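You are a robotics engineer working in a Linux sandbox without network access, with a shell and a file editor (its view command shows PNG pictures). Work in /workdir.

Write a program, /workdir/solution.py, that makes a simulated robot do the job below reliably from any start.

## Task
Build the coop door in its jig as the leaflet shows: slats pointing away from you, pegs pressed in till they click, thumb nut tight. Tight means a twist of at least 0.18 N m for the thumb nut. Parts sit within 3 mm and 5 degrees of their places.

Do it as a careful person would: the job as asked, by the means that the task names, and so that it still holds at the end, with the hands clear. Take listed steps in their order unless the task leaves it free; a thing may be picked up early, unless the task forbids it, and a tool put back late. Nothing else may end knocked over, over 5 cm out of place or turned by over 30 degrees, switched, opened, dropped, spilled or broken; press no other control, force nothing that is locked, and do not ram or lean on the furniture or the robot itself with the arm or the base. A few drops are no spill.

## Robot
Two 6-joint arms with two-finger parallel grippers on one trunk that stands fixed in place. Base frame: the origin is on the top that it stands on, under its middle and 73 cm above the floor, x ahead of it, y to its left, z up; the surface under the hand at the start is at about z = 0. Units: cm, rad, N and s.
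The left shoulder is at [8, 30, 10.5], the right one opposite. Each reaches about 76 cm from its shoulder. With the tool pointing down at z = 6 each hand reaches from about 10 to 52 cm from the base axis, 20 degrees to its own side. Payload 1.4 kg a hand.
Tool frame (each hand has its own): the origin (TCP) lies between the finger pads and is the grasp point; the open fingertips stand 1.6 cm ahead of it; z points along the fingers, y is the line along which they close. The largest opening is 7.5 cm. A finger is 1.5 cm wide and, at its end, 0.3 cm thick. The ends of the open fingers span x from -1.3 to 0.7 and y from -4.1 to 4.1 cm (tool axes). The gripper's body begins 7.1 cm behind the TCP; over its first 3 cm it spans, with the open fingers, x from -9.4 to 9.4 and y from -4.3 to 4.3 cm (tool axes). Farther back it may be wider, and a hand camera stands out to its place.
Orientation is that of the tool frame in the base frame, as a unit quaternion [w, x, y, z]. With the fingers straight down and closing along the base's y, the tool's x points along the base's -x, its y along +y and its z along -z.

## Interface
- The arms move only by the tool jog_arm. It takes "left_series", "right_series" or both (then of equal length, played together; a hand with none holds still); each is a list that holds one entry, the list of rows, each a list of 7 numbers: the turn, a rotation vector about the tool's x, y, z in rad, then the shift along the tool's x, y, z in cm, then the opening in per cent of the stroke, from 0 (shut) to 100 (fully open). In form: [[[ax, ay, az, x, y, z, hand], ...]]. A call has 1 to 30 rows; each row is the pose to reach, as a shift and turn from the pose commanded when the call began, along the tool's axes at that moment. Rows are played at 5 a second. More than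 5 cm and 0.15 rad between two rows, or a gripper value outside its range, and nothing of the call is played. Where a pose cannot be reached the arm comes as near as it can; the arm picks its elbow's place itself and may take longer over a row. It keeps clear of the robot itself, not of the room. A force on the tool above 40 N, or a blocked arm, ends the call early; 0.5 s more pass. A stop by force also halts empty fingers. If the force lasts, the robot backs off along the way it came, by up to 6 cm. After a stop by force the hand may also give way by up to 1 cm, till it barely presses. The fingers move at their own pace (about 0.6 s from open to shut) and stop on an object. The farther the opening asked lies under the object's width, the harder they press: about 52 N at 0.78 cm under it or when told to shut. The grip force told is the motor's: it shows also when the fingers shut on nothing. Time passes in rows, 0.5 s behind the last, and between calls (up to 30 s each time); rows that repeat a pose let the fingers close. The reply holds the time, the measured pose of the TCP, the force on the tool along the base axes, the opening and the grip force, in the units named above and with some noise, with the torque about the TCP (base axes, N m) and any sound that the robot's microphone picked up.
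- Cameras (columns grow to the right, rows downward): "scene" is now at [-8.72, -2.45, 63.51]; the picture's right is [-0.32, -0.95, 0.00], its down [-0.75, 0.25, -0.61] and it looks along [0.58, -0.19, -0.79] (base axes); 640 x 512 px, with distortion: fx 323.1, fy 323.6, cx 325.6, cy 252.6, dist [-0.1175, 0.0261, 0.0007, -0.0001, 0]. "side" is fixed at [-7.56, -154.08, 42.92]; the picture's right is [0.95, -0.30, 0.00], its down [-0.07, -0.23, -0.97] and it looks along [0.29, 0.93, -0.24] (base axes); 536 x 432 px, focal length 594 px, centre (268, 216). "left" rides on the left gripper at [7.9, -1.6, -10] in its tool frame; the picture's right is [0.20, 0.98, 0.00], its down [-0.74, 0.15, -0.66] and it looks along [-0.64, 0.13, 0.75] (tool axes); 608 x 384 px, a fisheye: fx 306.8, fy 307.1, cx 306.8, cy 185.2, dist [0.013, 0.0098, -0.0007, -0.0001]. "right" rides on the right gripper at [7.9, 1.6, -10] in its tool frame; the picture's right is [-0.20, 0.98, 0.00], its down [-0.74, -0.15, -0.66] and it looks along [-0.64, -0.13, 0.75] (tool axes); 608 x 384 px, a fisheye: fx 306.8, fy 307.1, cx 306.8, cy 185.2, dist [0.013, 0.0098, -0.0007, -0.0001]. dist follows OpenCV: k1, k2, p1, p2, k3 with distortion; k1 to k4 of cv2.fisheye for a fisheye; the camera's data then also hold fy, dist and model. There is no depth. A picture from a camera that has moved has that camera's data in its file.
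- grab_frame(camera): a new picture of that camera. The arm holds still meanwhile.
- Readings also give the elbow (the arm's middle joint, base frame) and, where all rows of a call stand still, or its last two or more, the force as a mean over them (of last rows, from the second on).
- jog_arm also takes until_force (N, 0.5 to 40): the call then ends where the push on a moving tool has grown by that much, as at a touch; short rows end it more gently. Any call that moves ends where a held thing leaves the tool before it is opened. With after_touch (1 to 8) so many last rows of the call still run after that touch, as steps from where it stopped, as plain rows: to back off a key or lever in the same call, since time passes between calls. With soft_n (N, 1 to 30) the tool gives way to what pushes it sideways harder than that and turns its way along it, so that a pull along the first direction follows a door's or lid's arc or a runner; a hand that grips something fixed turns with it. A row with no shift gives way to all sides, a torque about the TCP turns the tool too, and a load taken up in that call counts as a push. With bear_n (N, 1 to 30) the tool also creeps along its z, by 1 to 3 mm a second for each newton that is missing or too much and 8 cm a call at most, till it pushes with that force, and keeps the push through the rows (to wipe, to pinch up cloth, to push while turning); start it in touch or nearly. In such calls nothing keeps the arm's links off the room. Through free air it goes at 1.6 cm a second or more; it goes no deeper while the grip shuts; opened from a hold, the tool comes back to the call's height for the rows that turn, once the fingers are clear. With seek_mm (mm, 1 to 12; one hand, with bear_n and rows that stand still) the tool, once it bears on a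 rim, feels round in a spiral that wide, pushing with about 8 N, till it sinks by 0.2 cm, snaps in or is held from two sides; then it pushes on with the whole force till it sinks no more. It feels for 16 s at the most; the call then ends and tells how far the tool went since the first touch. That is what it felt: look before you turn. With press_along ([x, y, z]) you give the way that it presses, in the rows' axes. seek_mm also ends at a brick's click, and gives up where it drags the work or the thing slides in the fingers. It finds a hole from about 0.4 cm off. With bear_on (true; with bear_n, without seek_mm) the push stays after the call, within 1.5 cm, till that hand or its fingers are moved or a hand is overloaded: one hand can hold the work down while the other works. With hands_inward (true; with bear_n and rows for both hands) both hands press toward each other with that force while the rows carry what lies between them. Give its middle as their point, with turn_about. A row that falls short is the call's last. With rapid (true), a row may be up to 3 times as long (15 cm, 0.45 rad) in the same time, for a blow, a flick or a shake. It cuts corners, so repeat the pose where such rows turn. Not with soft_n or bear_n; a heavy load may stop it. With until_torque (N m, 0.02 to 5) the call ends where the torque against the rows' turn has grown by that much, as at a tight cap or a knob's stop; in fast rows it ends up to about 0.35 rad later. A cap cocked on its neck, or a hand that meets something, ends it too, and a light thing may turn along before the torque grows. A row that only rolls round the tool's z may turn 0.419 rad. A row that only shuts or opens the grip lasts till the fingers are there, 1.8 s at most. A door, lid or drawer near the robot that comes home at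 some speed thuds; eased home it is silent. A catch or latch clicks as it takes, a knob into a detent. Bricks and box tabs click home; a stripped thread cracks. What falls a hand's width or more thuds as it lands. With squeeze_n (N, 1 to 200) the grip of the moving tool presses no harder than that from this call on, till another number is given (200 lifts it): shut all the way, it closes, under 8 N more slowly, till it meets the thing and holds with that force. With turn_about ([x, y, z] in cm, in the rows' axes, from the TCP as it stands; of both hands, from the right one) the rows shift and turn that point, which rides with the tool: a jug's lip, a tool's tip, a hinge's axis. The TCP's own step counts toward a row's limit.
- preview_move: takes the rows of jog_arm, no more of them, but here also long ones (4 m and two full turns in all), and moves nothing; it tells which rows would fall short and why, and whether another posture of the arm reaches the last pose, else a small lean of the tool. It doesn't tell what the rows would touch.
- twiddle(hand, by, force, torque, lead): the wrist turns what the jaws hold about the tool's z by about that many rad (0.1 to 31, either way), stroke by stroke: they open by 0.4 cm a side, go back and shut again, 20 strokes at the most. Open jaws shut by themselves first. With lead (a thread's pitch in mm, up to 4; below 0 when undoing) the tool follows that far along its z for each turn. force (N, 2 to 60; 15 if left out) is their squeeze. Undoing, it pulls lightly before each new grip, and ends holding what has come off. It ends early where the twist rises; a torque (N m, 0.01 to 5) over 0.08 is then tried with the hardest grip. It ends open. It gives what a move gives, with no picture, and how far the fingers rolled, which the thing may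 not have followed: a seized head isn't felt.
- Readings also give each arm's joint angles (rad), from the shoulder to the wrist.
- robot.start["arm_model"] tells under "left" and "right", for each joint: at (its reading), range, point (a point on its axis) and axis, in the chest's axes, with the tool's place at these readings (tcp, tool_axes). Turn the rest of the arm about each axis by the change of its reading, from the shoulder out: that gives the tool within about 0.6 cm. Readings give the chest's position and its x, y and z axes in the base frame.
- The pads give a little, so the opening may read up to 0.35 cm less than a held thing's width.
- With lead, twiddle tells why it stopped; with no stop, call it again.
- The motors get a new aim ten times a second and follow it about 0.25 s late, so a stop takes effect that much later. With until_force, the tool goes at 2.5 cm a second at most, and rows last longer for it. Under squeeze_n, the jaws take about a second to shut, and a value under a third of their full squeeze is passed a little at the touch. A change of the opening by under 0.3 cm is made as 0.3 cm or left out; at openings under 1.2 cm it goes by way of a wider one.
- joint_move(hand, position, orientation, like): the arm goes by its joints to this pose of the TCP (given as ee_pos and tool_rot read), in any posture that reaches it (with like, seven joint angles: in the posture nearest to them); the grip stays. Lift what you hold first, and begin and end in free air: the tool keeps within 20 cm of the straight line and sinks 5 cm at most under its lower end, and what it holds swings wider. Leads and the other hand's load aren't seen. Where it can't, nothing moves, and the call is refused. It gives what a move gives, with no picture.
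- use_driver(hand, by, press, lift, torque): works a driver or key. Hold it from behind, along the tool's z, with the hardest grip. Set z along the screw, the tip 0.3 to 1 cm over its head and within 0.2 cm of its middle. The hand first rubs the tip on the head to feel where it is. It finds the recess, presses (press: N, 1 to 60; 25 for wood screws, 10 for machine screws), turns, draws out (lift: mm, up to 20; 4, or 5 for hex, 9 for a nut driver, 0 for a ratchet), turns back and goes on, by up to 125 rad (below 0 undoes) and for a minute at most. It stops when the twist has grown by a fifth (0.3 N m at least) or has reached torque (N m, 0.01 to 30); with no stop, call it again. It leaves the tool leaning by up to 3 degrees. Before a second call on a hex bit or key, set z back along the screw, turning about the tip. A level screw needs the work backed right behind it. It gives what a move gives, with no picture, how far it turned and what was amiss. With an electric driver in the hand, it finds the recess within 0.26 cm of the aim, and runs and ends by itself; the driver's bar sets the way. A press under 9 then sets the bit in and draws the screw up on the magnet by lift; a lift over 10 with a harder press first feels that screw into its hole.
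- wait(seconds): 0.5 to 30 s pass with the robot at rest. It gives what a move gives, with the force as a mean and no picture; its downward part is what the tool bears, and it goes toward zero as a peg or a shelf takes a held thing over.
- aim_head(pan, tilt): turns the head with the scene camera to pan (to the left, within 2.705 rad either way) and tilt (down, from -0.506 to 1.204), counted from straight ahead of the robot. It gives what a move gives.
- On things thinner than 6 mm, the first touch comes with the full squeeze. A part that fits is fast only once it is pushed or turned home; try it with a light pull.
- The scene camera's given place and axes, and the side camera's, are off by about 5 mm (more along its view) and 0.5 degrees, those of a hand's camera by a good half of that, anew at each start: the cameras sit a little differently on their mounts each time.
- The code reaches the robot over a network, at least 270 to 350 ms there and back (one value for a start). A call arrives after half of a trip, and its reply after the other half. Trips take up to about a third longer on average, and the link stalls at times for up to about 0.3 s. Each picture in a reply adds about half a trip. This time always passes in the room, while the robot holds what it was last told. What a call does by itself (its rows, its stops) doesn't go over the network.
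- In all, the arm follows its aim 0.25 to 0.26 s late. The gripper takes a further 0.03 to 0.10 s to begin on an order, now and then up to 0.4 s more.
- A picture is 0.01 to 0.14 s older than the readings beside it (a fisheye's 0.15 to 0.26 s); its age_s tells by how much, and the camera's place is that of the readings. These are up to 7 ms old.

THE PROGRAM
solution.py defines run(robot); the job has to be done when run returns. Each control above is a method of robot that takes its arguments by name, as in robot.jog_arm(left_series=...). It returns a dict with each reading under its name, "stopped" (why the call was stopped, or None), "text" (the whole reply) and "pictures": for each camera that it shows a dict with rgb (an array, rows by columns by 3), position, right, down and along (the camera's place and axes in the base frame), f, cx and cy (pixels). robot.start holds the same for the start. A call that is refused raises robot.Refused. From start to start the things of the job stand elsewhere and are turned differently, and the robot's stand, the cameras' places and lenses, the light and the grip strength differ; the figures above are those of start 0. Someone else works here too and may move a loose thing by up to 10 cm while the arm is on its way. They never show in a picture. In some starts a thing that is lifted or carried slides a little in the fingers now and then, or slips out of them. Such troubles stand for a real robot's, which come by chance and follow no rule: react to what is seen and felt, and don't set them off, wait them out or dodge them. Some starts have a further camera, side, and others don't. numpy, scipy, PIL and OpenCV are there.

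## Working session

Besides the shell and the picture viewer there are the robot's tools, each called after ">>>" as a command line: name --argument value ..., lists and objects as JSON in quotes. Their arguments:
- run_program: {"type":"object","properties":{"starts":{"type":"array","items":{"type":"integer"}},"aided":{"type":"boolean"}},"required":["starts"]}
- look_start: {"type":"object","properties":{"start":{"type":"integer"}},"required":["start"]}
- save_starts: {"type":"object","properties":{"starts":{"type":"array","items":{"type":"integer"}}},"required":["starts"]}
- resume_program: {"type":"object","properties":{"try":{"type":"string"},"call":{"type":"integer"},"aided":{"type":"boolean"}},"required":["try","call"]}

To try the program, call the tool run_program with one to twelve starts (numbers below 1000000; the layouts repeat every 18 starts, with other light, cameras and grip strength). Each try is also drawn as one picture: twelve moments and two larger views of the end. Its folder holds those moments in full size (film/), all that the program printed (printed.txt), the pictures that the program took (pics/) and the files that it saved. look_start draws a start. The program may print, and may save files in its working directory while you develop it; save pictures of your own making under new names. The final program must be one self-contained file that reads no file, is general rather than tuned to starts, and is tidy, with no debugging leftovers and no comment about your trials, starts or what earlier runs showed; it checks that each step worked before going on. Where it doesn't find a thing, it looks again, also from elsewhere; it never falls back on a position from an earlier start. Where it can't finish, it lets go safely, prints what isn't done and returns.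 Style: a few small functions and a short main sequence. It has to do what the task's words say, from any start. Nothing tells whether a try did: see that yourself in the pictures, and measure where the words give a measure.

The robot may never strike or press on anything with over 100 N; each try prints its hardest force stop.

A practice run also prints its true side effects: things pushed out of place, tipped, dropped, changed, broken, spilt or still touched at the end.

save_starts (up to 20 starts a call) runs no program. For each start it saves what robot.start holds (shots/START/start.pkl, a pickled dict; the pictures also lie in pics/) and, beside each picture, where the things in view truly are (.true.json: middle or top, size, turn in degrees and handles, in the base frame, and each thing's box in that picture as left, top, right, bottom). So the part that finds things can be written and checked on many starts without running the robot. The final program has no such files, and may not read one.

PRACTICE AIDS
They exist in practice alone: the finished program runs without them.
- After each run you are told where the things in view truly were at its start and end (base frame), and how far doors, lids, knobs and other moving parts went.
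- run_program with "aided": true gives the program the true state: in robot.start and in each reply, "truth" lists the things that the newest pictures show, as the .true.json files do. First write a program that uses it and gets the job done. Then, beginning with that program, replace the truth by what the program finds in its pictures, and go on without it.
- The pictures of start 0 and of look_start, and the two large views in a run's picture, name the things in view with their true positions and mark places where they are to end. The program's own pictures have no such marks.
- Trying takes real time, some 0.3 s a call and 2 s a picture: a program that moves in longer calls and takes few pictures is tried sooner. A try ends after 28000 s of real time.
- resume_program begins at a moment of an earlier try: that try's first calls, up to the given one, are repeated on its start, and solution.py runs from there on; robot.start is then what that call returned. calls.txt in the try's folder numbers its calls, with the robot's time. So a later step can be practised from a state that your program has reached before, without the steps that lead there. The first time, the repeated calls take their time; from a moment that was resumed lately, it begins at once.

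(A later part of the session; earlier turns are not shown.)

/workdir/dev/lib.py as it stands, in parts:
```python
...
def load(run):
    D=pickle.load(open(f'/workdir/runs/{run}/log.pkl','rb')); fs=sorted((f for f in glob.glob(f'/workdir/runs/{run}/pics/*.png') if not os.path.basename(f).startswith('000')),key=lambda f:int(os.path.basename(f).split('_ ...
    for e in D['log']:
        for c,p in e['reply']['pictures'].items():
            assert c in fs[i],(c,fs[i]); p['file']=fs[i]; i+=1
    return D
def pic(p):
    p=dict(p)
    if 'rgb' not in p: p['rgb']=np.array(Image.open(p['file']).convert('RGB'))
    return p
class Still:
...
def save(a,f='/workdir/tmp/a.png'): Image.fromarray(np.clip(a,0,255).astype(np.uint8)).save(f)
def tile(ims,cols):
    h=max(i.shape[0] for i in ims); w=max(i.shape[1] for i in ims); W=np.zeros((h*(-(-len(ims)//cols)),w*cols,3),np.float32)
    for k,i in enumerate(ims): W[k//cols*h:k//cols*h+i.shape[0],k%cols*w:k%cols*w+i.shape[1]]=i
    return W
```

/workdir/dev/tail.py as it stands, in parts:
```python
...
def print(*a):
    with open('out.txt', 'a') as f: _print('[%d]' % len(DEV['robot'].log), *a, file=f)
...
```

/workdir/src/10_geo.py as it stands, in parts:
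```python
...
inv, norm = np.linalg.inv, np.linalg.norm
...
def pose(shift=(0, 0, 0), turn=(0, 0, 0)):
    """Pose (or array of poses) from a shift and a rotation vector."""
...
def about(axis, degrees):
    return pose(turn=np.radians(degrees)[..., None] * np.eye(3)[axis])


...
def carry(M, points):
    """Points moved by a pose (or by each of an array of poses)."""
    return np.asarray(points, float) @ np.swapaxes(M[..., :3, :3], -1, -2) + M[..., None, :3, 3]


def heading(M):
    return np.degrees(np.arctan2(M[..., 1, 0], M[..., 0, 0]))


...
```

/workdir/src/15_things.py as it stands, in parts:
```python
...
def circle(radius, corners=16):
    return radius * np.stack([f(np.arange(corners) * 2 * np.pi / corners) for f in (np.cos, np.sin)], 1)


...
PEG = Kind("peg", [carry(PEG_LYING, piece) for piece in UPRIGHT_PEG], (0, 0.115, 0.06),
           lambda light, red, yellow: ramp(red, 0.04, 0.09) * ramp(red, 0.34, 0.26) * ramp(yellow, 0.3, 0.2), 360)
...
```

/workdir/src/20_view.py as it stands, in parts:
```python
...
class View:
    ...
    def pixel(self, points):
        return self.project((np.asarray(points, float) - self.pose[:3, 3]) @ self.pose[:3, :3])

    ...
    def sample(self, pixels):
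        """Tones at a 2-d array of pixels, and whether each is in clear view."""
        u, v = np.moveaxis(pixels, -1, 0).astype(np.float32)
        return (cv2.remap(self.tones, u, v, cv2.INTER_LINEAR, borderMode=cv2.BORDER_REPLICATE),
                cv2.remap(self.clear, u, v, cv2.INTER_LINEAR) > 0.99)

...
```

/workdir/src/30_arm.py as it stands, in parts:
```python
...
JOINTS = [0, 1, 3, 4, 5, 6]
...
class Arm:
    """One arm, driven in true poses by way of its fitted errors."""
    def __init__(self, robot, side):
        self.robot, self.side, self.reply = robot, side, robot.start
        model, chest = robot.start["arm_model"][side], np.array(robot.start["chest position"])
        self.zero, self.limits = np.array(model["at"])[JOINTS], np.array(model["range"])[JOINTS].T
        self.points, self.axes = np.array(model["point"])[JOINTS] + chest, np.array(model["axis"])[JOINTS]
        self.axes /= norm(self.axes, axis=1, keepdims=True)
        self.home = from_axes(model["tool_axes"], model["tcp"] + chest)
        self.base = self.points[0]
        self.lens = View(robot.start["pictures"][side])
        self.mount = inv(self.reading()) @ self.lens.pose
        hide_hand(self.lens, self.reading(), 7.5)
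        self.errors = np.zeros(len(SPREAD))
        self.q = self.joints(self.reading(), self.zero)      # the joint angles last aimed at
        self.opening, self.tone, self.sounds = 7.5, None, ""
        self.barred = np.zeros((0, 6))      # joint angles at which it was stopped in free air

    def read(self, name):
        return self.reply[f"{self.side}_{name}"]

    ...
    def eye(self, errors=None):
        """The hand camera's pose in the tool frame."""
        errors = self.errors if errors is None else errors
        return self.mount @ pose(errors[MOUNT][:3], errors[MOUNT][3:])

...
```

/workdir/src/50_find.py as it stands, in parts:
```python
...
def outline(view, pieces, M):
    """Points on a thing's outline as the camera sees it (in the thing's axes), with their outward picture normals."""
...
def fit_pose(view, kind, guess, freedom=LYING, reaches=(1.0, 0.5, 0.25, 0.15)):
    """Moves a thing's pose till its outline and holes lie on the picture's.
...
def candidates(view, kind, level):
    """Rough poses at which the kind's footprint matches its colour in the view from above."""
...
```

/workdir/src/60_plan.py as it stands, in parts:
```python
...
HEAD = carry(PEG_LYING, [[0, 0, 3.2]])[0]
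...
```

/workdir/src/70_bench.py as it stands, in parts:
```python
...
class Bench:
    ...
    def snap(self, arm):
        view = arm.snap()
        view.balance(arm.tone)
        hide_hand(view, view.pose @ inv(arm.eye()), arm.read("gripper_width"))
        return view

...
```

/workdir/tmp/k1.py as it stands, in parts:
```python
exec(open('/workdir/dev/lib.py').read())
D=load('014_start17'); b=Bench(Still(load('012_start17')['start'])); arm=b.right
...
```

View /workdir/tmp/a.png

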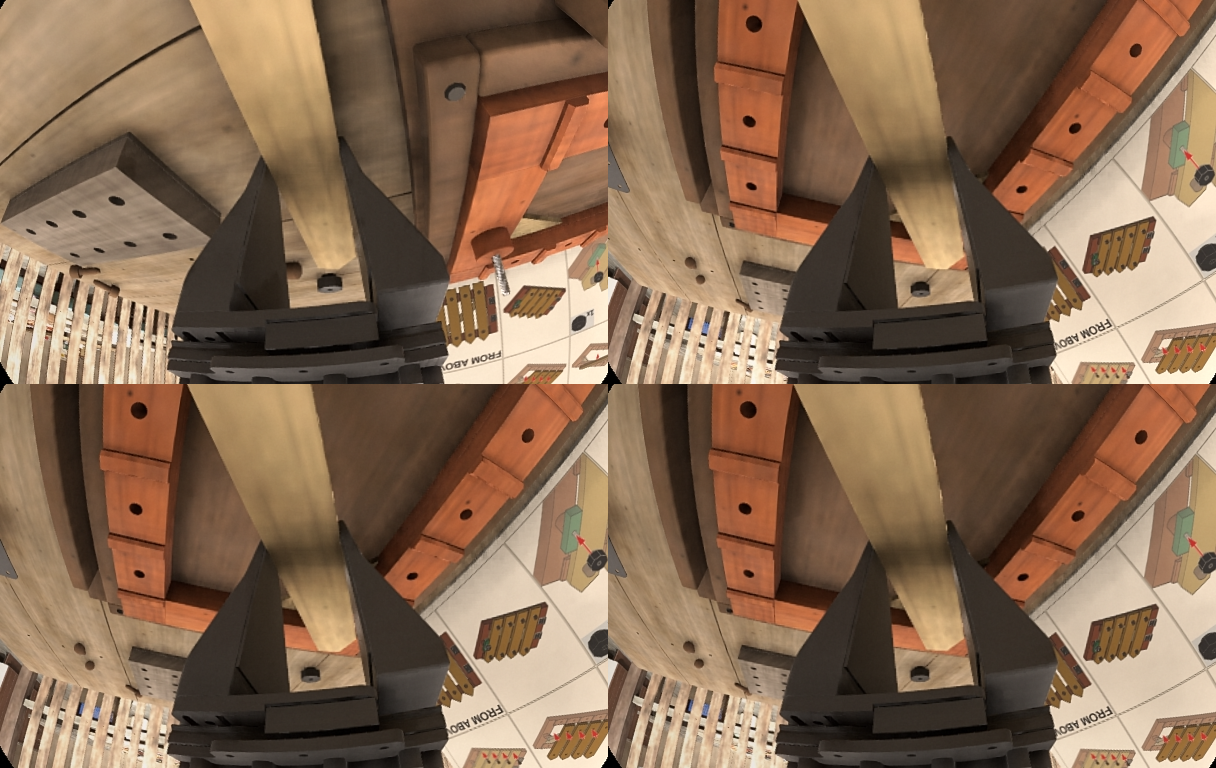

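```bash
cd /workdir; sed -n '/STEP slat 1/,/STEP peg 6/p' runs/018_start1/out.txt | grep -v "press [01]\.[0369]" | cut -c1-150 | head -150
```

```text
[120] STEP slat 1
[127]    take slat [43.14  5.23  0.  ] 2 off [-0.17 -0.04 -0.08] width 4.72
[128]    hold slat shown 0.49 agreed 0.87 [-0.   -0.17  0.05 -0.07  0.01  0.16]
[132]    hold slat shown 0.56 agreed 0.73 [-0.   -0.02  0.   -0.11  0.02  0.2 ]
[136]    glide [ 0.4  -0.    0.05] [ 0.17 -1.15 -0.05] F [1.1, -0.4, -0.9] [0.04, -0.03, 0.02] 4.72
[138]    glide [ 0.41 -0.12  0.23] [ 0.08 -1.26 -0.18] F [-4.5, 0.8, 4.8] [-0.15, -0.24, -0.02] 4.72
[139]    glide [ 0.21 -0.13  0.15] [ 0.07 -0.81 -0.18] F [4.9, 1.0, 5.1] [-0.1, 0.23, 0.02] 4.72
[143]    inspect slat shown 0.92 agreed 0.90 [ 0.    0.    0.27  0.08 -0.03  0.  ]
[144] slat 1 [(' slat', [37.1, -28.4, 4.0], -90.0, 0)]
[144] STEP slat 2
[151]    take slat [25.55 13.12  0.  ] 3 off [-0.01  0.14 -0.05] width 4.72
[152]    hold slat shown 0.59 agreed 0.86 [ 0.   -0.04 -0.5   0.11 -0.02  0.08]
[156]    hold slat shown 0.59 agreed 0.91 [-0.    0.15 -0.51  0.08 -0.01  0.12]
[160]    glide [ 0.4  -0.02  0.14] [ 0.12 -1.09 -0.14] F [5.9, 2.5, 0.4] [-0.04, 0.09, -0.02] 4.72
[162]    glide [0.38 0.04 0.28] [ 0.12 -1.2  -0.14] F [5.2, 1.3, 6.0] [-0.12, 0.23, -0.02] 4.71
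[163]    glide [ 0.14 -0.05  0.15] [ 0.   -0.62 -0.27] F [-4.5, -0.5, -0.1] [-0.05, -0.29, -0.01] 4.71
[167]    inspect slat shown 1.00 agreed 0.60 [ 0.    0.    0.27 -0.04  0.05  0.  ]
[168] slat 2 [(' slat', [37.1, -28.4, 4.0], -90.0, 0), (' slat', [37.1, -22.1, 4.0], -90.0, 0)]
[168] STEP slat 3
[175]    take slat [41.99 21.53  0.  ] 3 off [ 0.07 -0.02  0.01] width 4.71
[176]    hold slat shown 0.43 agreed 0.73 [-0.    0.1  -0.18  0.05  0.04  0.07]
[191]    take slat [27.3   7.83  0.  ] 14 off [ 0.02  0.03 -0.07] width 4.72
[192]    hold slat shown 0.55 agreed 0.89 [-0.    0.   -0.24  0.09 -0.01  0.11]
[195]    hold slat shown 0.56 agreed 0.90 [ 0.    0.21 -0.32  0.03 -0.    0.17]
[198]    glide [0.36 0.14 0.06] [-0.21 -0.86 -0.14] F [-5.1, -2.2, -3.3] [-0.03, -0.08, 0.02] 4.72
[200]    glide [0.38 0.01 0.27] [ 0.16 -0.94 -0.21] F [1.7, 1.9, 6.1] [-0.2, 0.13, -0.06] 4.72
[201]    glide [0.18 0.06 0.1 ] [-0.11 -0.26 -0.13] F [-4.8, -3.0, 1.1] [0.11, -0.26, -0.05] 4.72
[205]    inspect slat shown 1.00 agreed 0.65 [0.   0.   0.14 0.04 0.04 0.  ]
[206] slat 3 [(' slat', [37.1, -28.4, 4.0], -90.0, 0), (' slat', [37.1, -22.1, 4.0], -90.0, 0), (' slat', [37.1, -15.9, 4.0], -90.0, 0)]
[206] STEP slat 4
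[214]    take slat [36.01 33.64  0.  ] 176 off [-0.03 -0.05  0.06] width 4.71
[215]    hold slat shown 0.44 agreed 0.65 [-0.   -0.07  0.15  0.1  -0.03  0.08]
[228]    take slat [24.18  9.33  0.  ] 20 off [0.01 0.16 0.1 ] width 4.71
[229]    hold slat shown 0.60 agreed 0.83 [ 0.    0.18 -0.36 -0.09 -0.03  0.03]
[232]    hold slat shown 0.56 agreed 0.82 [ 0.    0.46 -0.37 -0.16 -0.    0.11]
[236]    glide [0.39 0.06 0.19] [ 0.31 -0.82 -0.29] F [-2.7, -2.5, -2.4] [0.0, -0.06, -0.01] 4.71
[238]    glide [0.49 0.07 0.26] [ 0.3  -0.81 -0.17] F [-3.1, -2.5, 0.3] [0.06, -0.13, 0.02] 4.71
[239]    glide [0.29 0.03 0.18] [ 0.09 -0.71 -0.31] F [-4.2, -2.1, -1.7] [0.06, -0.01, -0.03] 4.71
[244]    inspect slat shown 1.00 agreed 0.47 [0.   0.   0.07 0.09 0.03 0.  ]
[245] slat 4 [(' slat', [37.1, -28.4, 4.0], -90.0, 0), (' slat', [37.1, -22.1, 4.0], -90.0, 0), (' slat', [37.1, -15.9, 4.0], -90.0, 0), (' slat', [37
[245] STEP peg 1
[252]    take peg [ 51.49 -61.51   0.  ] -30 off [-0.13 -0.   -0.26] width 1.44
[256]    hold peg shown 0.41 agreed 0.56 [-0.   -0.    0.    0.   -0.01 -0.12]
[256]    hole [0.04 0.08 0.  ]
[258]    glide [0.02 0.   0.27] [-0.08  0.43 -0.01] F [2.3, -1.6, 0.6] [0.02, 0.04, -0.01] 1.44
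[260]    glide [0.21 0.59 1.23] [ 0.37  3.22 -0.22] F [-2.1, -0.8, 5.6] [0.03, 0.07, 0.01] 1.44
[270]    press 1.2 [-0.23 -0.13 -0.71] [-0.8, -2.0, 24.0] 
[271]    press 1.5 [-0.3  -0.07 -0.82] [-0.6, -1.3, 25.1] 
[272]    press 1.8 [-0.3  -0.05 -1.01] [-0.8, -2.6, 27.9] 
[273]    press 2.1 [-0.33 -0.02 -1.25] [-0.7, -2.7, 30.2] 
[277] TROUBLE peg 1 a peg doesn't click home
[278] peg 1 [('n peg', [47.3, -28.9, 5.2], 87.0, 80)]
[278] STEP peg 2
[287]    take peg [ 40.45 -63.61   0.  ] -111 off [-0.05  0.11 -0.21] width 1.44
[291]    hold peg shown 0.41 agreed 0.17 [-0.   -0.   -0.    0.   -0.01 -0.04]
[291]    hole [-0.07  0.1  -0.  ]
[294]    glide [ 0.03  0.01 -0.03] [0.15 0.11 0.02] F [-1.7, 0.1, -1.8] [0.0, -0.03, 0.04] 1.43
[296]    glide [0.14 0.25 0.62] [0.29 1.5  0.26] F [5.5, -3.6, 3.2] [-0.04, 0.05, 0.02] 1.42
[307]    take peg [ 45.95 -21.24   5.25] -88 off [0.   0.01 0.17] width 1.42
[309]    glide [0.14 0.24 0.51] [0.33 1.39 0.15] F [-5.5, 2.8, 0.7] [0.14, -0.02, -0.04] 1.42
[319]    take peg [ 45.95 -21.24   5.14] -89 off [-0.11  0.04 -0.04] width 1.46
[321]    glide [0.06 0.14 0.46] [-0.03  0.88  0.19] F [3.9, -1.2, 2.0] [0.01, 0.04, 0.0] 1.44
[331]    press 1.2 [-0.08  0.15 -0.28] [1.9, -3.2, 17.0] snap
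[332]    press 1.5 [-0.08  0.14 -0.36] [0.8, -2.5, 21.1] snap
[334] peg 2 [('n peg', [47.3, -28.9, 5.3], 87.0, 79), ('n peg', [46.6, -22.2, 4.0], -76.0, 0)]
[334] STEP peg 3
[340]    take peg [ 39.   -73.06   0.  ] 14 off [ 0.1  -0.16  0.38] width 1.44
[344]    hold peg shown 0.48 agreed 0.52 [ 0.   -0.   -0.    0.    0.    0.15]
[344]    hole [0.01 0.1  0.  ]
[347]    glide [ 0.01 -0.15 -0.01] [ 0.17  0.03 -0.07] F [-3.0, 0.1, 0.1] [-0.06, 0.0, 0.0] 1.44
[349]    glide [0.   0.26 0.55] [ 0.07  1.21 -0.42] F [-3.9, -0.8, 3.4] [-0.08, 0.01, 0.0] 1.43
[358]    press 1.2 [-0.11 -0.12 -0.24] [-0.6, -3.2, 14.3] snap
[359]    press 1.5 [-0.1  -0.17 -0.33] [-2.4, -3.1, 19.8] snap
[361] peg 3 [('n peg', [47.3, -28.9, 5.3], 87.0, 79), ('n peg', [46.6, -22.2, 4.0], -75.0, 0), ('n peg', [46.6, -15.9, 4.0], -95.0, 1)]
[361] STEP peg 4
[378]    take peg [ 55.87 -46.17   0.  ] 159 off [ 0.06 -0.05  0.17] width 1.42
[400]    take peg [ 52.41 -51.8    0.  ] -119 off [-0.1  -0.08  0.04] width 1.42
[424]    take peg [ 47.56 -44.56   0.  ] 82 off [ 0.08 -0.06 -0.02] width 1.43
[443]    LOST ['                  ~~~~~^^^^^^^^^^^^', '  File "solution.py", line 1165, in fetch']
[452]    take peg [ 61.51 -61.69   0.  ] -20 off [ 0.04 -0.03 -0.04] width 1.42
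[457]    hold peg shown 0.41 agreed 0.56 [-0.   -0.    0.   -0.   -0.02 -0.16]
[457]    hole [ 0.11  0.07 -0.  ]
[460]    glide [-0.17 -0.17 -0.21] [ 0.04 -0.03  0.39] F [-2.6, -1.9, -1.4] [0.05, 0.02, 0.0] 1.42
[462]    glide [-0.   -0.11 -0.01] [0.02 0.33 0.05] F [-2.3, -3.6, -1.5] [0.02, -0.06, 0.0] 1.4
[473]    press 1.2 [-0.18 -0.1  -1.27] [4.5, 1.4, 1.9] 
[474]    press 1.5 [-0.23 -0.1  -1.35] [5.7, 2.0, 7.0] 
[475]    press 1.8 [-0.26 -0.06 -1.38] [4.4, 0.9, 10.1] 
[476]    press 2.1 [-0.29 -0.06 -1.48] [3.4, -0.2, 13.4] 
[482]    take peg [ 46.4  -10.35   4.62] 130 off [-0.01  0.24  0.16] width 0.0
[484] TROUBLE peg 4 a peg doesn't click home
[485] peg 4 [('n peg', [47.3, -28.9, 5.3], 87.0, 79), ('n peg', [49.8, -10.5, 5.2], 46.0, 75), ('n peg', [46.6, -22.2, 4.0], -75.0, 0), ('n peg', [46.
[485] STEP peg 5
[540]    LOST ['                  ~~~~~^^^^^^^^^^^^', '  File "solution.py", line 1165, in fetch']
[596]    LOST ['                  ~~~~~^^^^^^^^^^^^', '  File "solution.py", line 1165, in fetch']
[652]    LOST ['                  ~~~~~^^^^^^^^^^^^', '  File "solution.py", line 1165, in fetch']
[709]    LOST ['                  ~~~~~^^^^^^^^^^^^', '  File "solution.py", line 1165, in fetch']
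[728]    take peg [ 46.76 -44.62   0.  ] 11 off [-0.06  0.09  0.12] width 1.42
[732]    hold peg shown 0.43 agreed 0.47 [ 0.   -0.    0.    0.01 -0.01 -0.08]
[732]    hole None
[735]    glide [-0.12  0.17  0.37] [ 0.32  1.1  -0.36] F [2.2, -1.3, 3.3] [-0.01, 0.09, 0.04] 1.42
[736]    glide [ 0.17 -0.09 -0.04] [0.39 0.4  0.37] F [0.5, -0.6, -2.6] [0.01, -0.08, -0.01] 1.42
[739]    glide [-0.19  0.3   0.36] [ 0.36  1.11 -0.47] F [2.0, -3.3, 3.9] [-0.03, 0.05, 0.04] 1.42
[740]    glide [0.15 0.07 0.05] [0.51 0.46 0.39] F [-2.7, 0.8, -2.0] [0.0, -0.11, -0.02] 1.42
[743]    glide [-0.    0.3   0.38] [-0.15  0.99 -0.36] F [-1.8, 0.4, 1.7] [0.05, 0.04, 0.01] 1.42
[744]    glide [ 0.29  0.   -0.09] [0.16 0.17 0.61] F [0.2, 0.3, -2.4] [-0.01, -0.06, -0.03] 1.42
[747]    glide [-0.14  0.39  0.39] [ 0.08  0.98 -0.3 ] F [-1.7, -0.8, 1.8] [0.01, 0.05, 0.02] 1.42
[748]    glide [ 0.21  0.08 -0.01] [0.04 0.07 0.4 ] F [-0.7, 0.0, -3.0] [0.0, -0.12, -0.03] 1.42
[751]    glide [-0.02  0.19  0.38] [ 0.31  0.82 -0.25] F [-3.5, 4.6, -0.2] [0.04, 0.01, -0.03] 1.42
[752]    glide [ 0.25 -0.02  0.11] [0.36 0.29 0.29] F [1.8, -1.8, -2.7] [0.0, -0.08, -0.02] 1.42
[755]    glide [-0.15  0.34  0.36] [ 0.1   1.03 -0.6 ] F [3.1, -4.1, 3.4] [-0.04, 0.07, 0.0] 1.42
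[756]    glide [0.26 0.18 0.05] [0.13 0.38 0.71] F [1.5, -1.4, -2.3] [0.05, -0.1, -0.05] 1.42
[759]    glide [0.01 0.21 0.39] [ 0.2   0.83 -0.29] F [-0.4, -1.0, 1.9] [0.03, 0.07, 0.01] 1.42
[760]    glide [0.31 0.01 0.07] [0.3  0.28 0.33] F [-0.9, -0.5, -2.2] [0.04, -0.04, -0.03] 1.42
[762]    glide [-0.13  0.23  0.37] [ 0.33  1.01 -0.81] F [-3.0, 3.0, 0.6] [-0.06, 0.05, 0.04] 1.42
[763]    glide [ 0.27  0.01 -0.1 ] [0.34 0.36 0.13] F [0.5, 0.3, -3.0] [0.01, -0.07, -0.05] 1.42
[766]    glide [-0.15  0.33  0.37] [ 0.19  1.32 -0.57] F [-3.8, 1.8, 1.1] [0.0, -0.03, -0.03] 1.42
[767]    glide [ 0.17  0.01 -0.04] [0.06 0.34 0.28] F [0.1, -0.4, -2.3] [-0.02, -0.09, -0.03] 1.42
[770]    glide [-0.16  0.37  0.4 ] [ 0.5   1.44 -0.56] F [-0.2, -1.8, 0.2] [0.07, 0.05, -0.03] 1.42
[771]    glide [ 0.12  0.07 -0.08] [0.44 0.47 0.43] F [1.3, -0.1, -3.1] [-0.01, -0.08, -0.02] 1.42
[773]    glide [-0.15  0.42  0.36] [ 0.07  1.01 -0.3 ] F [1.8, -5.2, 3.7] [-0.04, 0.02, 0.04] 1.42
[774]    glide [ 0.19  0.06 -0.12] [0.25 0.12 0.46] F [0.3, -1.1, -3.4] [0.02, -0.08, 0.02] 1.42
[777]    glide [-0.15  0.28  0.38] [ 0.3  1.1 -0.7] F [-3.1, 2.2, -0.2] [0.1, 0.07, 0.02] 1.42
[778]    glide [ 0.23  0.05 -0.08] [0.3  0.17 0.54] F [-0.6, -0.8, -2.8] [0.01, -0.07, 0.02] 1.42
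[780]    glide [-0.21  0.18  0.37] [ 0.48  1.11 -0.92] F [-0.4, 1.5, 2.3] [-0.04, 0.09, -0.01] 1.42
[781]    glide [ 0.12 -0.02 -0.08] [0.59 0.73 0.05] F [0.7, -0.1, -2.4] [0.01, -0.07, -0.05] 1.42
[784]    glide [-0.02  0.37  0.41] [ 0.29  1.26 -0.44] F [-0.7, -0.8, -2.0] [0.03, -0.01, -0.03] 1.42
[785]    glide [ 0.19  0.05 -0.03] [0.35 0.44 0.12] F [0.7, -0.2, -2.8] [0.03, -0.09, 0.0] 1.42
[787]    glide [0.07 0.23 0.37] [ 0.51  1.03 -0.1 ] F [-1.8, 2.6, 0.3] [0.11, 0.01, -0.03] 1.42
[788]    glide [ 0.35 -0.05  0.  ] [0.38 0.27 0.47] F [0.6, 0.0, -3.4] [0.06, -0.05, -0.04] 1.42
[791]    glide [-0.13  0.24  0.36] [ 0.5   0.87 -0.35] F [-1.3, 0.8, 3.0] [-0.06, 0.01, 0.0] 1.42
[792]    glide [ 0.08  0.1  -0.05] [0.59 0.48 0.27] F [0.2, -1.0, -2.8] [-0.01, -0.1, 0.02] 1.42
[795]    glide [-0.04  0.24  0.36] [ 0.51  1.27 -0.66] F [-2.8, 1.0, 2.8] [-0.05, 0.03, 0.02] 1.42
[796]    glide [ 0.24  0.04 -0.15] [0.41 0.52 0.26] F [0.4, -1.8, -3.6] [0.0, -0.08, -0.04] 1.42
[799]    glide [0.   0.18 0.38] [ 0.4   1.06 -0.39] F [-3.6, 3.6, 0.0] [-0.05, -0.02, -0.02] 1.42
[800]    glide [ 0.28 -0.08 -0.06] [0.61 0.42 0.26] F [0.5, 0.8, -3.8] [0.05, -0.09, -0.08] 1.42
[803]    glide [-0.21  0.28  0.36] [ 0.13  0.85 -0.25] F [-0.2, -1.2, 3.4] [-0.03, 0.05, 0.07] 1.42
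[804]    glide [0.11 0.04 0.05] [0.42 0.37 0.54] F [2.7, -1.5, -1.4] [0.03, -0.09, -0.02] 1.42
[807]    glide [-0.09  0.26  0.38] [ 0.24  0.92 -0.48] F [-3.3, 0.9, 0.0] [0.04, 0.04, 0.01] 1.42
[808]    glide [ 0.32 -0.05 -0.04] [0.32 0.1  0.43] F [-0.2, 0.1, -2.9] [-0.02, -0.06, -0.01] 1.42
[810]    glide [-0.01  0.24  0.37] [ 0.2   1.06 -0.11] F [-0.7, 0.1, 0.9] [0.03, 0.03, 0.0] 1.42
[811]    glide [ 0.19  0.03 -0.05] [0.16 0.31 0.59] F [-0.2, -1.3, -3.6] [0.0, -0.11, 0.01] 1.42
[811]    LOST ['    goal = enter(held, goal if place is None else pose(place - mouth) @ goal, 0.25)', '  File "solution.py", line 1207, in enter']
[824]    take peg [ 31.46 -42.25   0.  ] 15 off [0.17 0.06 0.15] width 1.44
[828]    hold peg shown 0.50 agreed 0.32 [ 0.   -0.   -0.    0.01 -0.02 -0.01]
[828]    hole None
[830]    glide [-0.01  0.23  0.55] [ 0.68  1.62 -0.39] F [-0.1, -0.8, 4.5] [-0.04, 0.12, 0.02] 1.44
[831]    glide [ 0.21 -0.05  0.04] [0.38 0.41 0.19] F [0.4, -0.8, -2.9] [0.01, -0.1, 0.02] 1.44
[834]    glide [-0.03  0.3   0.56] [ 0.62  1.4  -0.35] F [-3.1, 1.3, 0.1] [0.03, -0.05, 0.03] 1.44
[835]    glide [0.26 0.01 0.06] [0.47 0.54 0.32] F [0.6, -2.0, -1.5] [0.05, -0.06, -0.02] 1.44
[837]    glide [-0.15  0.38  0.56] [ 0.46  1.26 -0.44] F [0.2, -1.8, 4.0] [-0.05, 0.06, -0.01] 1.44
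```

```bash
cd /workdir; cat > tmp/v4.py <<'EOF'
exec(open('/workdir/dev/lib.py').read())
# list grabs between calls with camera position; tile them
run=sys.argv[1]; D=load(run); a,b=int(sys.argv[2]),int(sys.argv[3]); ims=[]
for i,e in enumerate(D['log'],1):
    if a<=i<=b:
        for c,p in e['reply']['pictures'].items():
            im=np.ascontiguousarray(pic(p)['rgb']); cv2.putText(im,str(i),(5,25),0,0.9,(255,0,255),2); ims.append(im); print(i,c,np.array(p['position']),np.array(p['along']))
save(tile(ims[:12],2 if len(ims)<5 else 3))
EOF
python3 tmp/v4.py 018_start1 362 452
```

```text
364 right [ 32.81 -51.44  16.27] [ 0.59  0.33 -0.74]
366 right [ 32.42 -48.48  16.29] [ 0.67 -0.1  -0.74]
368 right [ 35.06 -53.54  16.56] [ 0.24  0.62 -0.75]
371 right [ 56.79 -46.87  17.78] [-0.36 -0.21 -0.91]
374 right [ 43.02 -40.31  21.41] [ 0.8  -0.38 -0.47]
386 right [ 44.96 -48.71  16.45] [ 0.23  0.63 -0.74]
389 right [ 55.94 -50.36  17.64] [-0.35 -0.22 -0.91]
392 right [ 49.15 -43.18  14.36] [ 0.37 -0.8  -0.46]
395 right [ 51.79 -52.09  20.75] [ 0.04  0.45 -0.89]
407 right [ 40.75 -53.52  16.66] [-0.19 -0.64 -0.74]
409 right [ 43.05 -55.63  17.05] [-0.54 -0.36 -0.76]
411 right [ 36.17 -50.87  15.39] [ 0.26 -0.63 -0.73]
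414 right [ 46.15 -48.66  16.36] [ 0.23  0.63 -0.74]
416 right [ 40.44 -49.62  14.18] [ 0.75  0.48 -0.46]
419 right [ 51.77 -42.84  16.88] [-0.54 -0.34 -0.77]
431 right [ 39.18 -43.59  14.89] [ 0.67 -0.1  -0.74]
434 right [ 44.95 -48.74  16.68] [ 0.24  0.63 -0.74]
437 right [ 41.49 -39.09  15.05] [ 0.45 -0.49 -0.74]
439 right [ 42.45 -54.21  16.91] [-0.39 -0.53 -0.75]
441 right [ 43.72 -57.03  17.33] [-0.62 -0.15 -0.77]
443 right [ 39.12 -50.03  15.46] [ 0.04 -0.67 -0.74]
445 right [ 46.66 -55.38  12.71] [ 0.9  -0.42 -0.12]
447 right [ 53.69 -45.64   9.3 ] [ 0.42 -0.9  -0.13]
449 right [ 40.37 -52.97  10.82] [ 0.9  -0.42 -0.13]
```

View /workdir/tmp/a.png

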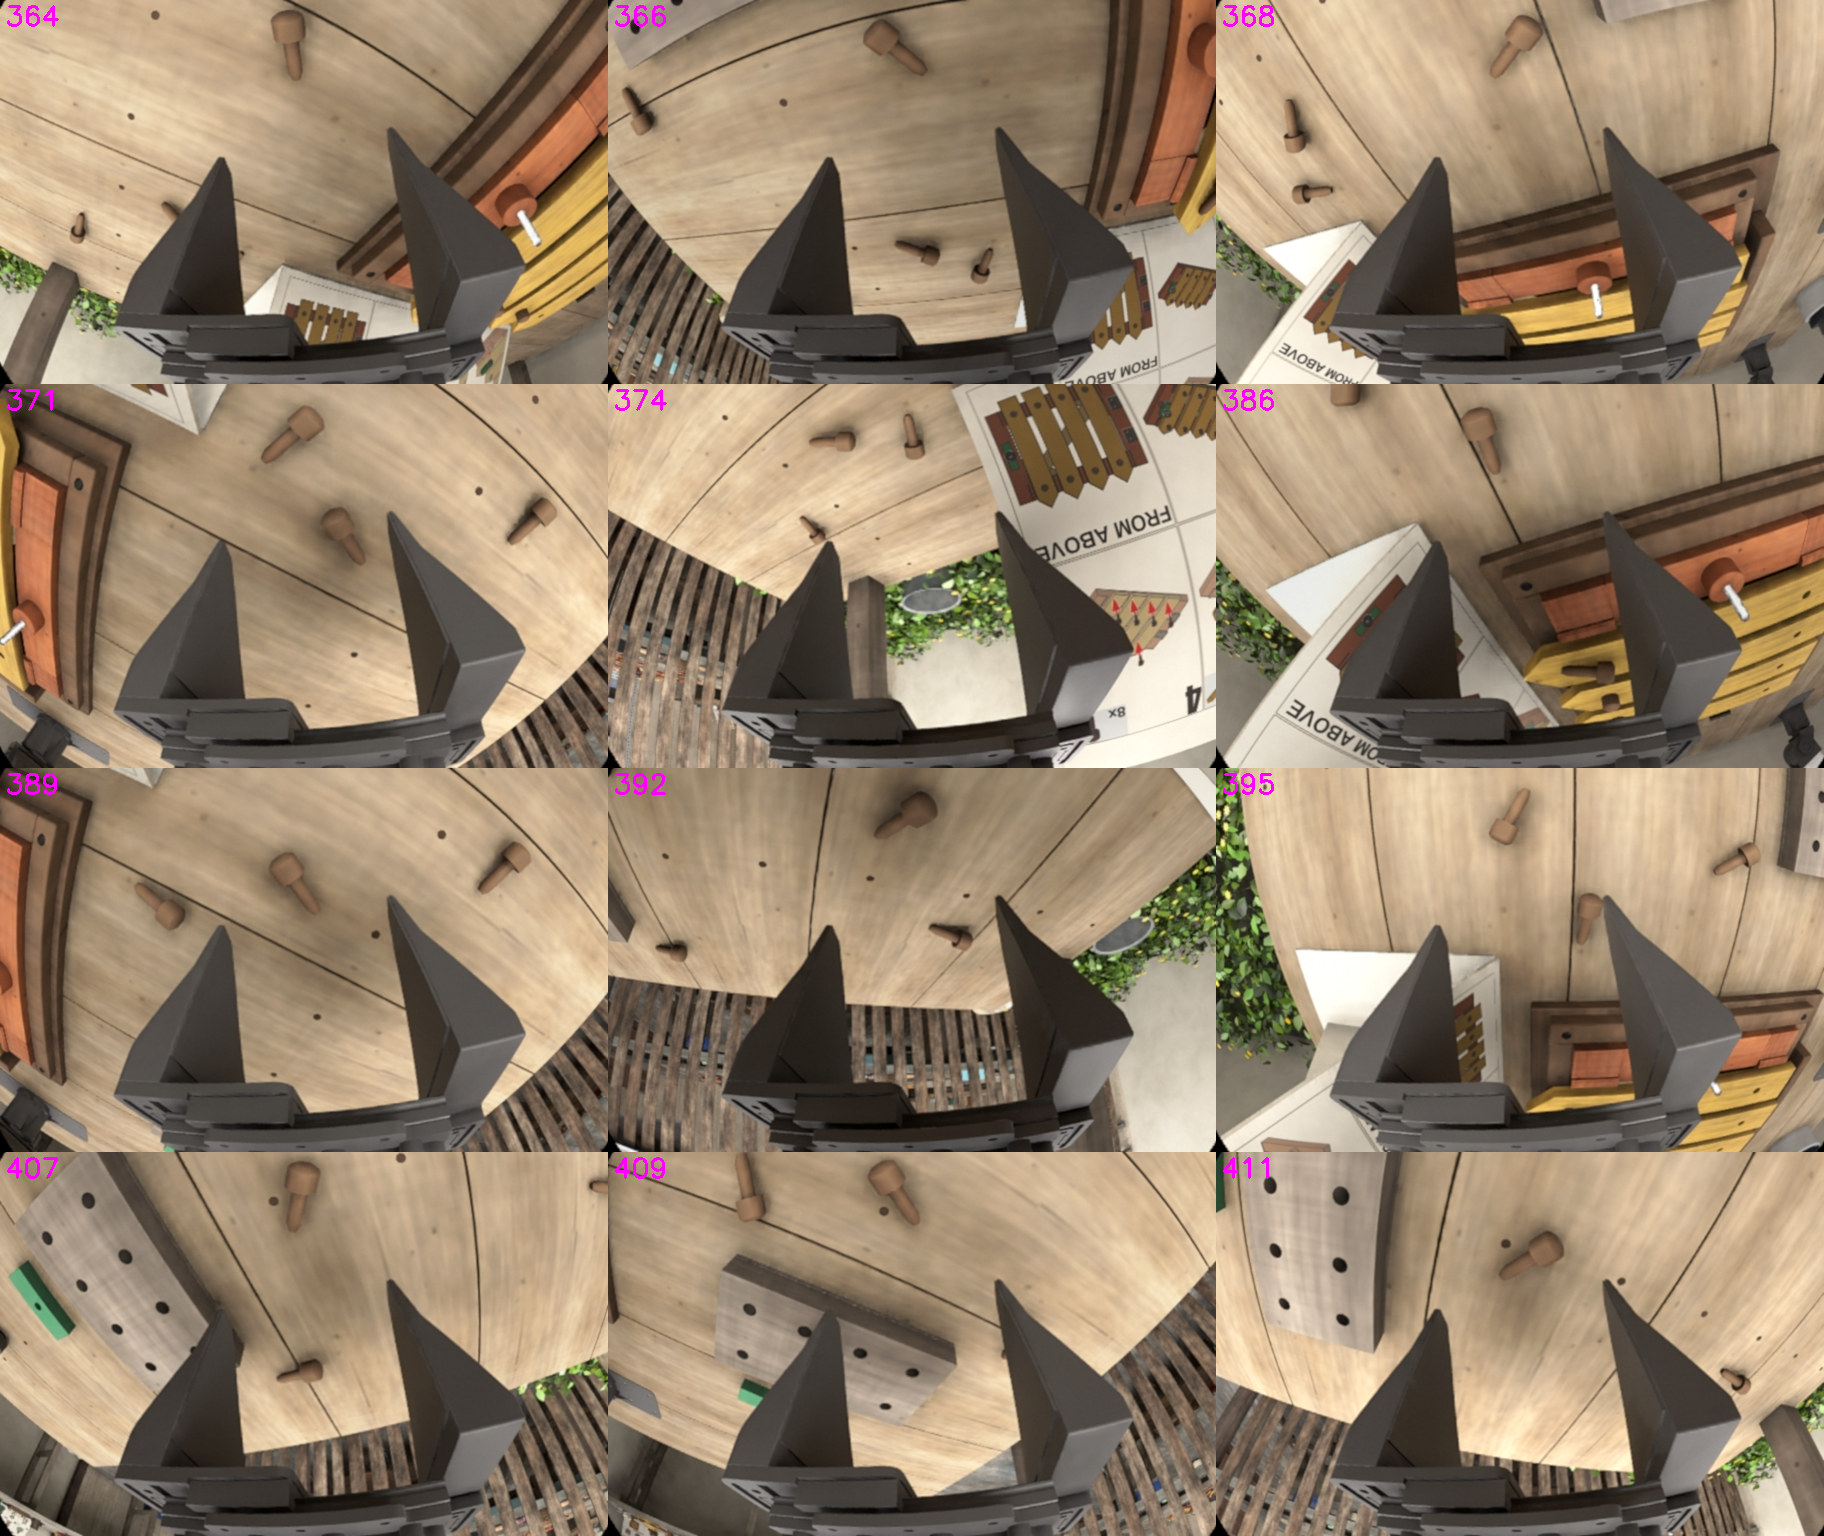

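```bash
cd /workdir; cat >> dev/lib.py <<'EOF'

_D={}
def cached(run):
    if run not in _D: _D[run]=load(run)
    return _D[run]
def getview(run,call,side='right'):
    """Calibrated, balanced view of a logged grab; returns arm, view, hand pose."""
    D=cached(run); S=D['extra']['states']; st=S[min(S)]
    arm=D.setdefault('arm'+side,None) or Arm(Still(D['start']),side); D['arm'+side]=arm
    s=st['arms'][side=='left']; arm.errors=s['errors']; arm.tone=s['tone']
    arm.reply=next(e['reply'] for e in D['log'][call-2::-1] if side+'_joint angles' in e['reply']); arm.q=np.array(arm.read('joint angles'))[JOINTS]
    class R:
        def grab_frame(s,camera): return dict(pictures={camera:pic(D['log'][call-1]['reply']['pictures'][camera])})
    arm.robot=R(); view=Bench.snap(None,arm); view.truth=D['log'][call-1]['reply'].get('truth') or []; view.frame=st['frame']; view.fixed=st['fixed']
    return arm,view,view.pose@inv(arm.eye())
def grabs(run,side='right'): return [i for i,e in enumerate(cached(run)['log'],1) if side in e['reply']['pictures']]
def draw(view,kind,M,im,col):
    p,_=outline(view,kind.pieces,M)
    for u,v in view.pixel(carry(M,np.r_[p,kind.holes])): cv2.circle(im,(int(u*16),int(v*16)),12,col,-1,shift=4)
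def crop(view,im,point,half=45,zoom=3):
    u,v=view.pixel(np.array([point]))[0]
    return cv2.resize(cv2.getRectSubPix(np.float32(im),(2*half,2*half),(float(u),float(v))),None,fx=zoom,fy=zoom,interpolation=cv2.INTER_CUBIC)
EOF
cat > tmp/i1.py <<'EOF'
exec(open('/workdir/dev/lib.py').read())
ims=[]
for call in (364,366,368,371,374,386,407,409,411,445,447,449):
    arm,view,hand=getview('018_start1',call)
    c=candidates(view,PEG,0); out=[]
    for g in c:
        fits=[fit_pose(view,PEG,g@about(2,t)) for t in (0.,180.)]
        M,sh,ag=max(fits,key=lambda f:f[2]); out.append('(%.1f %.1f %d | %.2f %.2f/%.2f)'%(*M[:2,3],heading(M),sh,ag,min(f[2] for f in fits)))
        if len(out)==1:
            im=view.rgb.copy(); draw(view,PEG,M,im,(0,0,255)); ims.append(crop(view,im,M[:3,3]))
            t=view.sample(view.pixel(carry(M,[[HEAD[0],0,1.4],[0.6,0,0.8],[0,2.5,0]]))[None])[0][0]; out.append(str(t.round(2).tolist()))
    print(call,*out)
save(tile(ims,4))
EOF
export OMP_NUM_THREADS=1; python3 tmp/i1.py
```

```text
364 (36.5 -49.5 34 | 1.00 0.77/0.27) [[-0.03999999910593033, 0.10999999940395355, 0.07000000029802322], [-0.07000000029802322, 0.14000000059604645, 0.07999999821186066], [0.20999999344348907, 0.009999999776482582, 0.009999999776482582]] (59.3 -61.3 170 | 1.00 1.00/0.59) (51.3 -33.1 66 | 1.00 0.58/0.35) (50.9 -35.8 67 | 1.00 0.53/0.41) (45.9 -37.3 -3 | 0.86 0.51/0.45) (37.0 -33.9 27 | 1.00 0.54/0.43) (36.8 -37.4 -176 | 0.85 0.38/0.33) (48.9 -37.3 -174 | 1.00 0.62/0.43) (25.8 -34.5 -2 | 0.86 0.50/0.48)
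366 (34.4 -69.1 -171 | 1.00 0.89/0.56) [[-0.1899999976158142, 0.10000000149011612, 0.05999999865889549], [-0.2800000011920929, 0.10000000149011612, 0.07000000029802322], [0.05999999865889549, -0.009999999776482582, -0.0]] (36.5 -49.5 34 | 1.00 0.78/0.31) (52.4 -51.7 -118 | 1.00 0.89/0.60) (55.8 -46.2 159 | 1.00 0.89/0.48) (52.4 -29.4 88 | 1.00 0.41/0.40) (51.4 -33.4 64 | 1.00 0.60/0.26) (53.4 -21.0 -7 | 0.53 0.76/0.63) (35.8 -35.9 -78 | 0.95 0.22/0.19) (52.8 -49.5 96 | 1.00 0.41/0.25) (54.5 -50.8 -3 | 1.00 0.41/0.23) (51.0 -34.2 76 | 1.00 0.50/0.37) (37.7 -34.9 -5 | 1.00 0.33/0.19)
368 (55.7 -46.2 159 | 1.00 0.85/0.41) [[-0.10000000149011612, 0.10000000149011612, 0.07999999821186066], [-0.10000000149011612, 0.10999999940395355, 0.07000000029802322], [0.30000001192092896, -0.009999999776482582, -0.009999999776482582]] (36.6 -49.5 34 | 1.00 0.76/0.27) (52.3 -51.7 -119 | 1.00 0.78/0.41) (20.3 -35.8 112 | 1.00 0.55/0.34) (18.1 -23.6 -118 | 1.00 0.61/0.45) (57.6 -46.5 10 | 1.00 0.53/0.31) (52.1 -49.7 128 | 1.00 0.36/0.29) (27.6 -37.4 -177 | 0.81 0.49/0.39) (45.6 -34.2 0 | 1.00 0.59/0.45) (18.7 -26.9 130 | 1.00 0.69/0.58) (36.2 -37.4 -176 | 1.00 0.39/0.37) (45.9 -25.1 10 | 0.61 0.49/0.33)
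371 (52.4 -51.7 -118 | 1.00 0.79/0.32) [[-0.5799999833106995, 0.11999999731779099, 0.07000000029802322], [-0.6399999856948853, 0.15000000596046448, 0.07999999821186066], [-0.2800000011920929, 0.0, 0.009999999776482582]] (59.5 -61.1 172 | 1.00 0.89/0.47) (55.7 -46.1 159 | 1.00 0.77/0.24) (50.9 -25.7 83 | 1.00 0.64/0.27) (50.9 -35.7 81 | 1.00 0.41/0.28) (50.9 -28.5 -83 | 1.00 0.49/0.42) (61.7 -60.8 20 | 1.00 0.32/0.23) (48.2 -28.9 80 | 1.00 0.52/0.45) (25.9 -35.3 -153 | 1.00 0.50/0.49)
374 (52.5 -51.7 -118 | 1.00 0.97/0.43) [[-0.3700000047683716, 0.10999999940395355, 0.07999999821186066], [-0.3799999952316284, 0.11999999731779099, 0.07999999821186066], [-0.07999999821186066, -0.0, 0.0]] (55.9 -46.2 159 | 1.00 1.00/0.45) (59.8 -61.3 172 | 0.75 1.00/0.52) (66.4 -28.1 -151 | 1.00 0.78/0.56) (61.3 -29.7 -157 | 1.00 0.79/0.67) (53.3 -49.5 80 | 1.00 0.38/0.38) (57.7 -45.5 58 | 1.00 0.45/0.27) (68.1 -27.6 9 | 1.00 0.84/0.82) (69.3 -30.3 -168 | 1.00 0.51/0.50) (61.9 -62.3 -37 | 0.54 0.72/0.43) (69.2 -33.3 -171 | 1.00 0.43/0.41) (67.5 -36.6 14 | 1.00 0.52/0.40)
386 (47.6 -44.5 83 | 1.00 0.82/0.32) [[0.09000000357627869, 0.10999999940395355, 0.07999999821186066], [0.07999999821186066, 0.12999999523162842, 0.09000000357627869], [0.4399999976158142, -0.009999999776482582, -0.019999999552965164]] (46.6 -18.8 67 | 1.00 0.59/0.38) (47.3 -20.4 168 | 1.00 0.61/0.56) (49.6 -29.0 92 | 1.00 0.48/0.26) (51.0 -35.7 74 | 1.00 0.52/0.45) (40.0 -36.4 153 | 0.81 0.47/0.21) (45.1 -35.9 -119 | 1.00 0.30/0.19) (27.2 -34.9 -176 | 1.00 0.49/0.47) (45.4 -37.2 -6 | 0.92 0.38/0.26) (50.6 -27.9 53 | 1.00 0.52/0.26) (47.4 -47.0 -93 | 0.71 0.40/0.40) (26.8 -35.8 71 | 0.85 0.33/0.25)
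407 (34.2 -69.2 -167 | 1.00 0.91/0.30) [[-0.41999998688697815, 0.11999999731779099, 0.07000000029802322], [-0.3700000047683716, 0.10999999940395355, 0.07000000029802322], [-0.009999999776482582, 0.009999999776482582, -0.0]] (39.2 -57.5 -122 | 1.00 0.77/0.29) (36.6 -68.7 10 | 1.00 0.47/0.42) (40.5 -55.3 60 | 0.61 0.51/0.38)
409 (36.5 -49.5 34 | 0.89 0.82/0.32) [[-0.36000001430511475, 0.10999999940395355, 0.07999999821186066], [-0.3400000035762787, 0.11999999731779099, 0.07999999821186066], [-0.11999999731779099, 0.009999999776482582, 0.009999999776482582]] (39.3 -57.4 -122 | 1.00 0.77/0.21) (22.0 -37.4 -179 | 0.59 0.85/0.51) (34.9 -51.2 -123 | 1.00 0.29/0.29)
411 (39.2 -57.5 -122 | 1.00 0.72/0.22) [[-0.5799999833106995, 0.15000000596046448, 0.07999999821186066], [-0.6299999952316284, 0.14000000059604645, 0.09000000357627869], [-0.33000001311302185, 0.009999999776482582, 0.019999999552965164]] (59.4 -61.3 171 | 1.00 0.88/0.56) (38.8 -55.7 146 | 1.00 0.35/0.15)
445 (59.3 -61.2 171 | 1.00 0.73/0.33) [[-0.5099999904632568, 0.11999999731779099, 0.07000000029802322], [-0.49000000953674316, 0.14000000059604645, 0.07999999821186066], [-0.03999999910593033, 0.009999999776482582, 0.009999999776482582]] (61.5 -61.7 -18 | 1.00 0.51/0.19)
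447 (59.4 -61.0 171 | 1.00 0.74/0.45) [[-0.4399999976158142, 0.11999999731779099, 0.07000000029802322], [-0.47999998927116394, 0.12999999523162842, 0.07000000029802322], [0.029999999329447746, 0.0, -0.009999999776482582]] (61.0 -62.4 -66 | 1.00 0.73/0.30)
449 (59.4 -61.2 170 | 1.00 0.76/0.53) [[-0.44999998807907104, 0.10999999940395355, 0.05000000074505806], [-0.38999998569488525, 0.12999999523162842, 0.05999999865889549], [0.019999999552965164, 0.0, -0.0]] (61.5 -61.7 -19 | 1.00 0.91/0.38)
```

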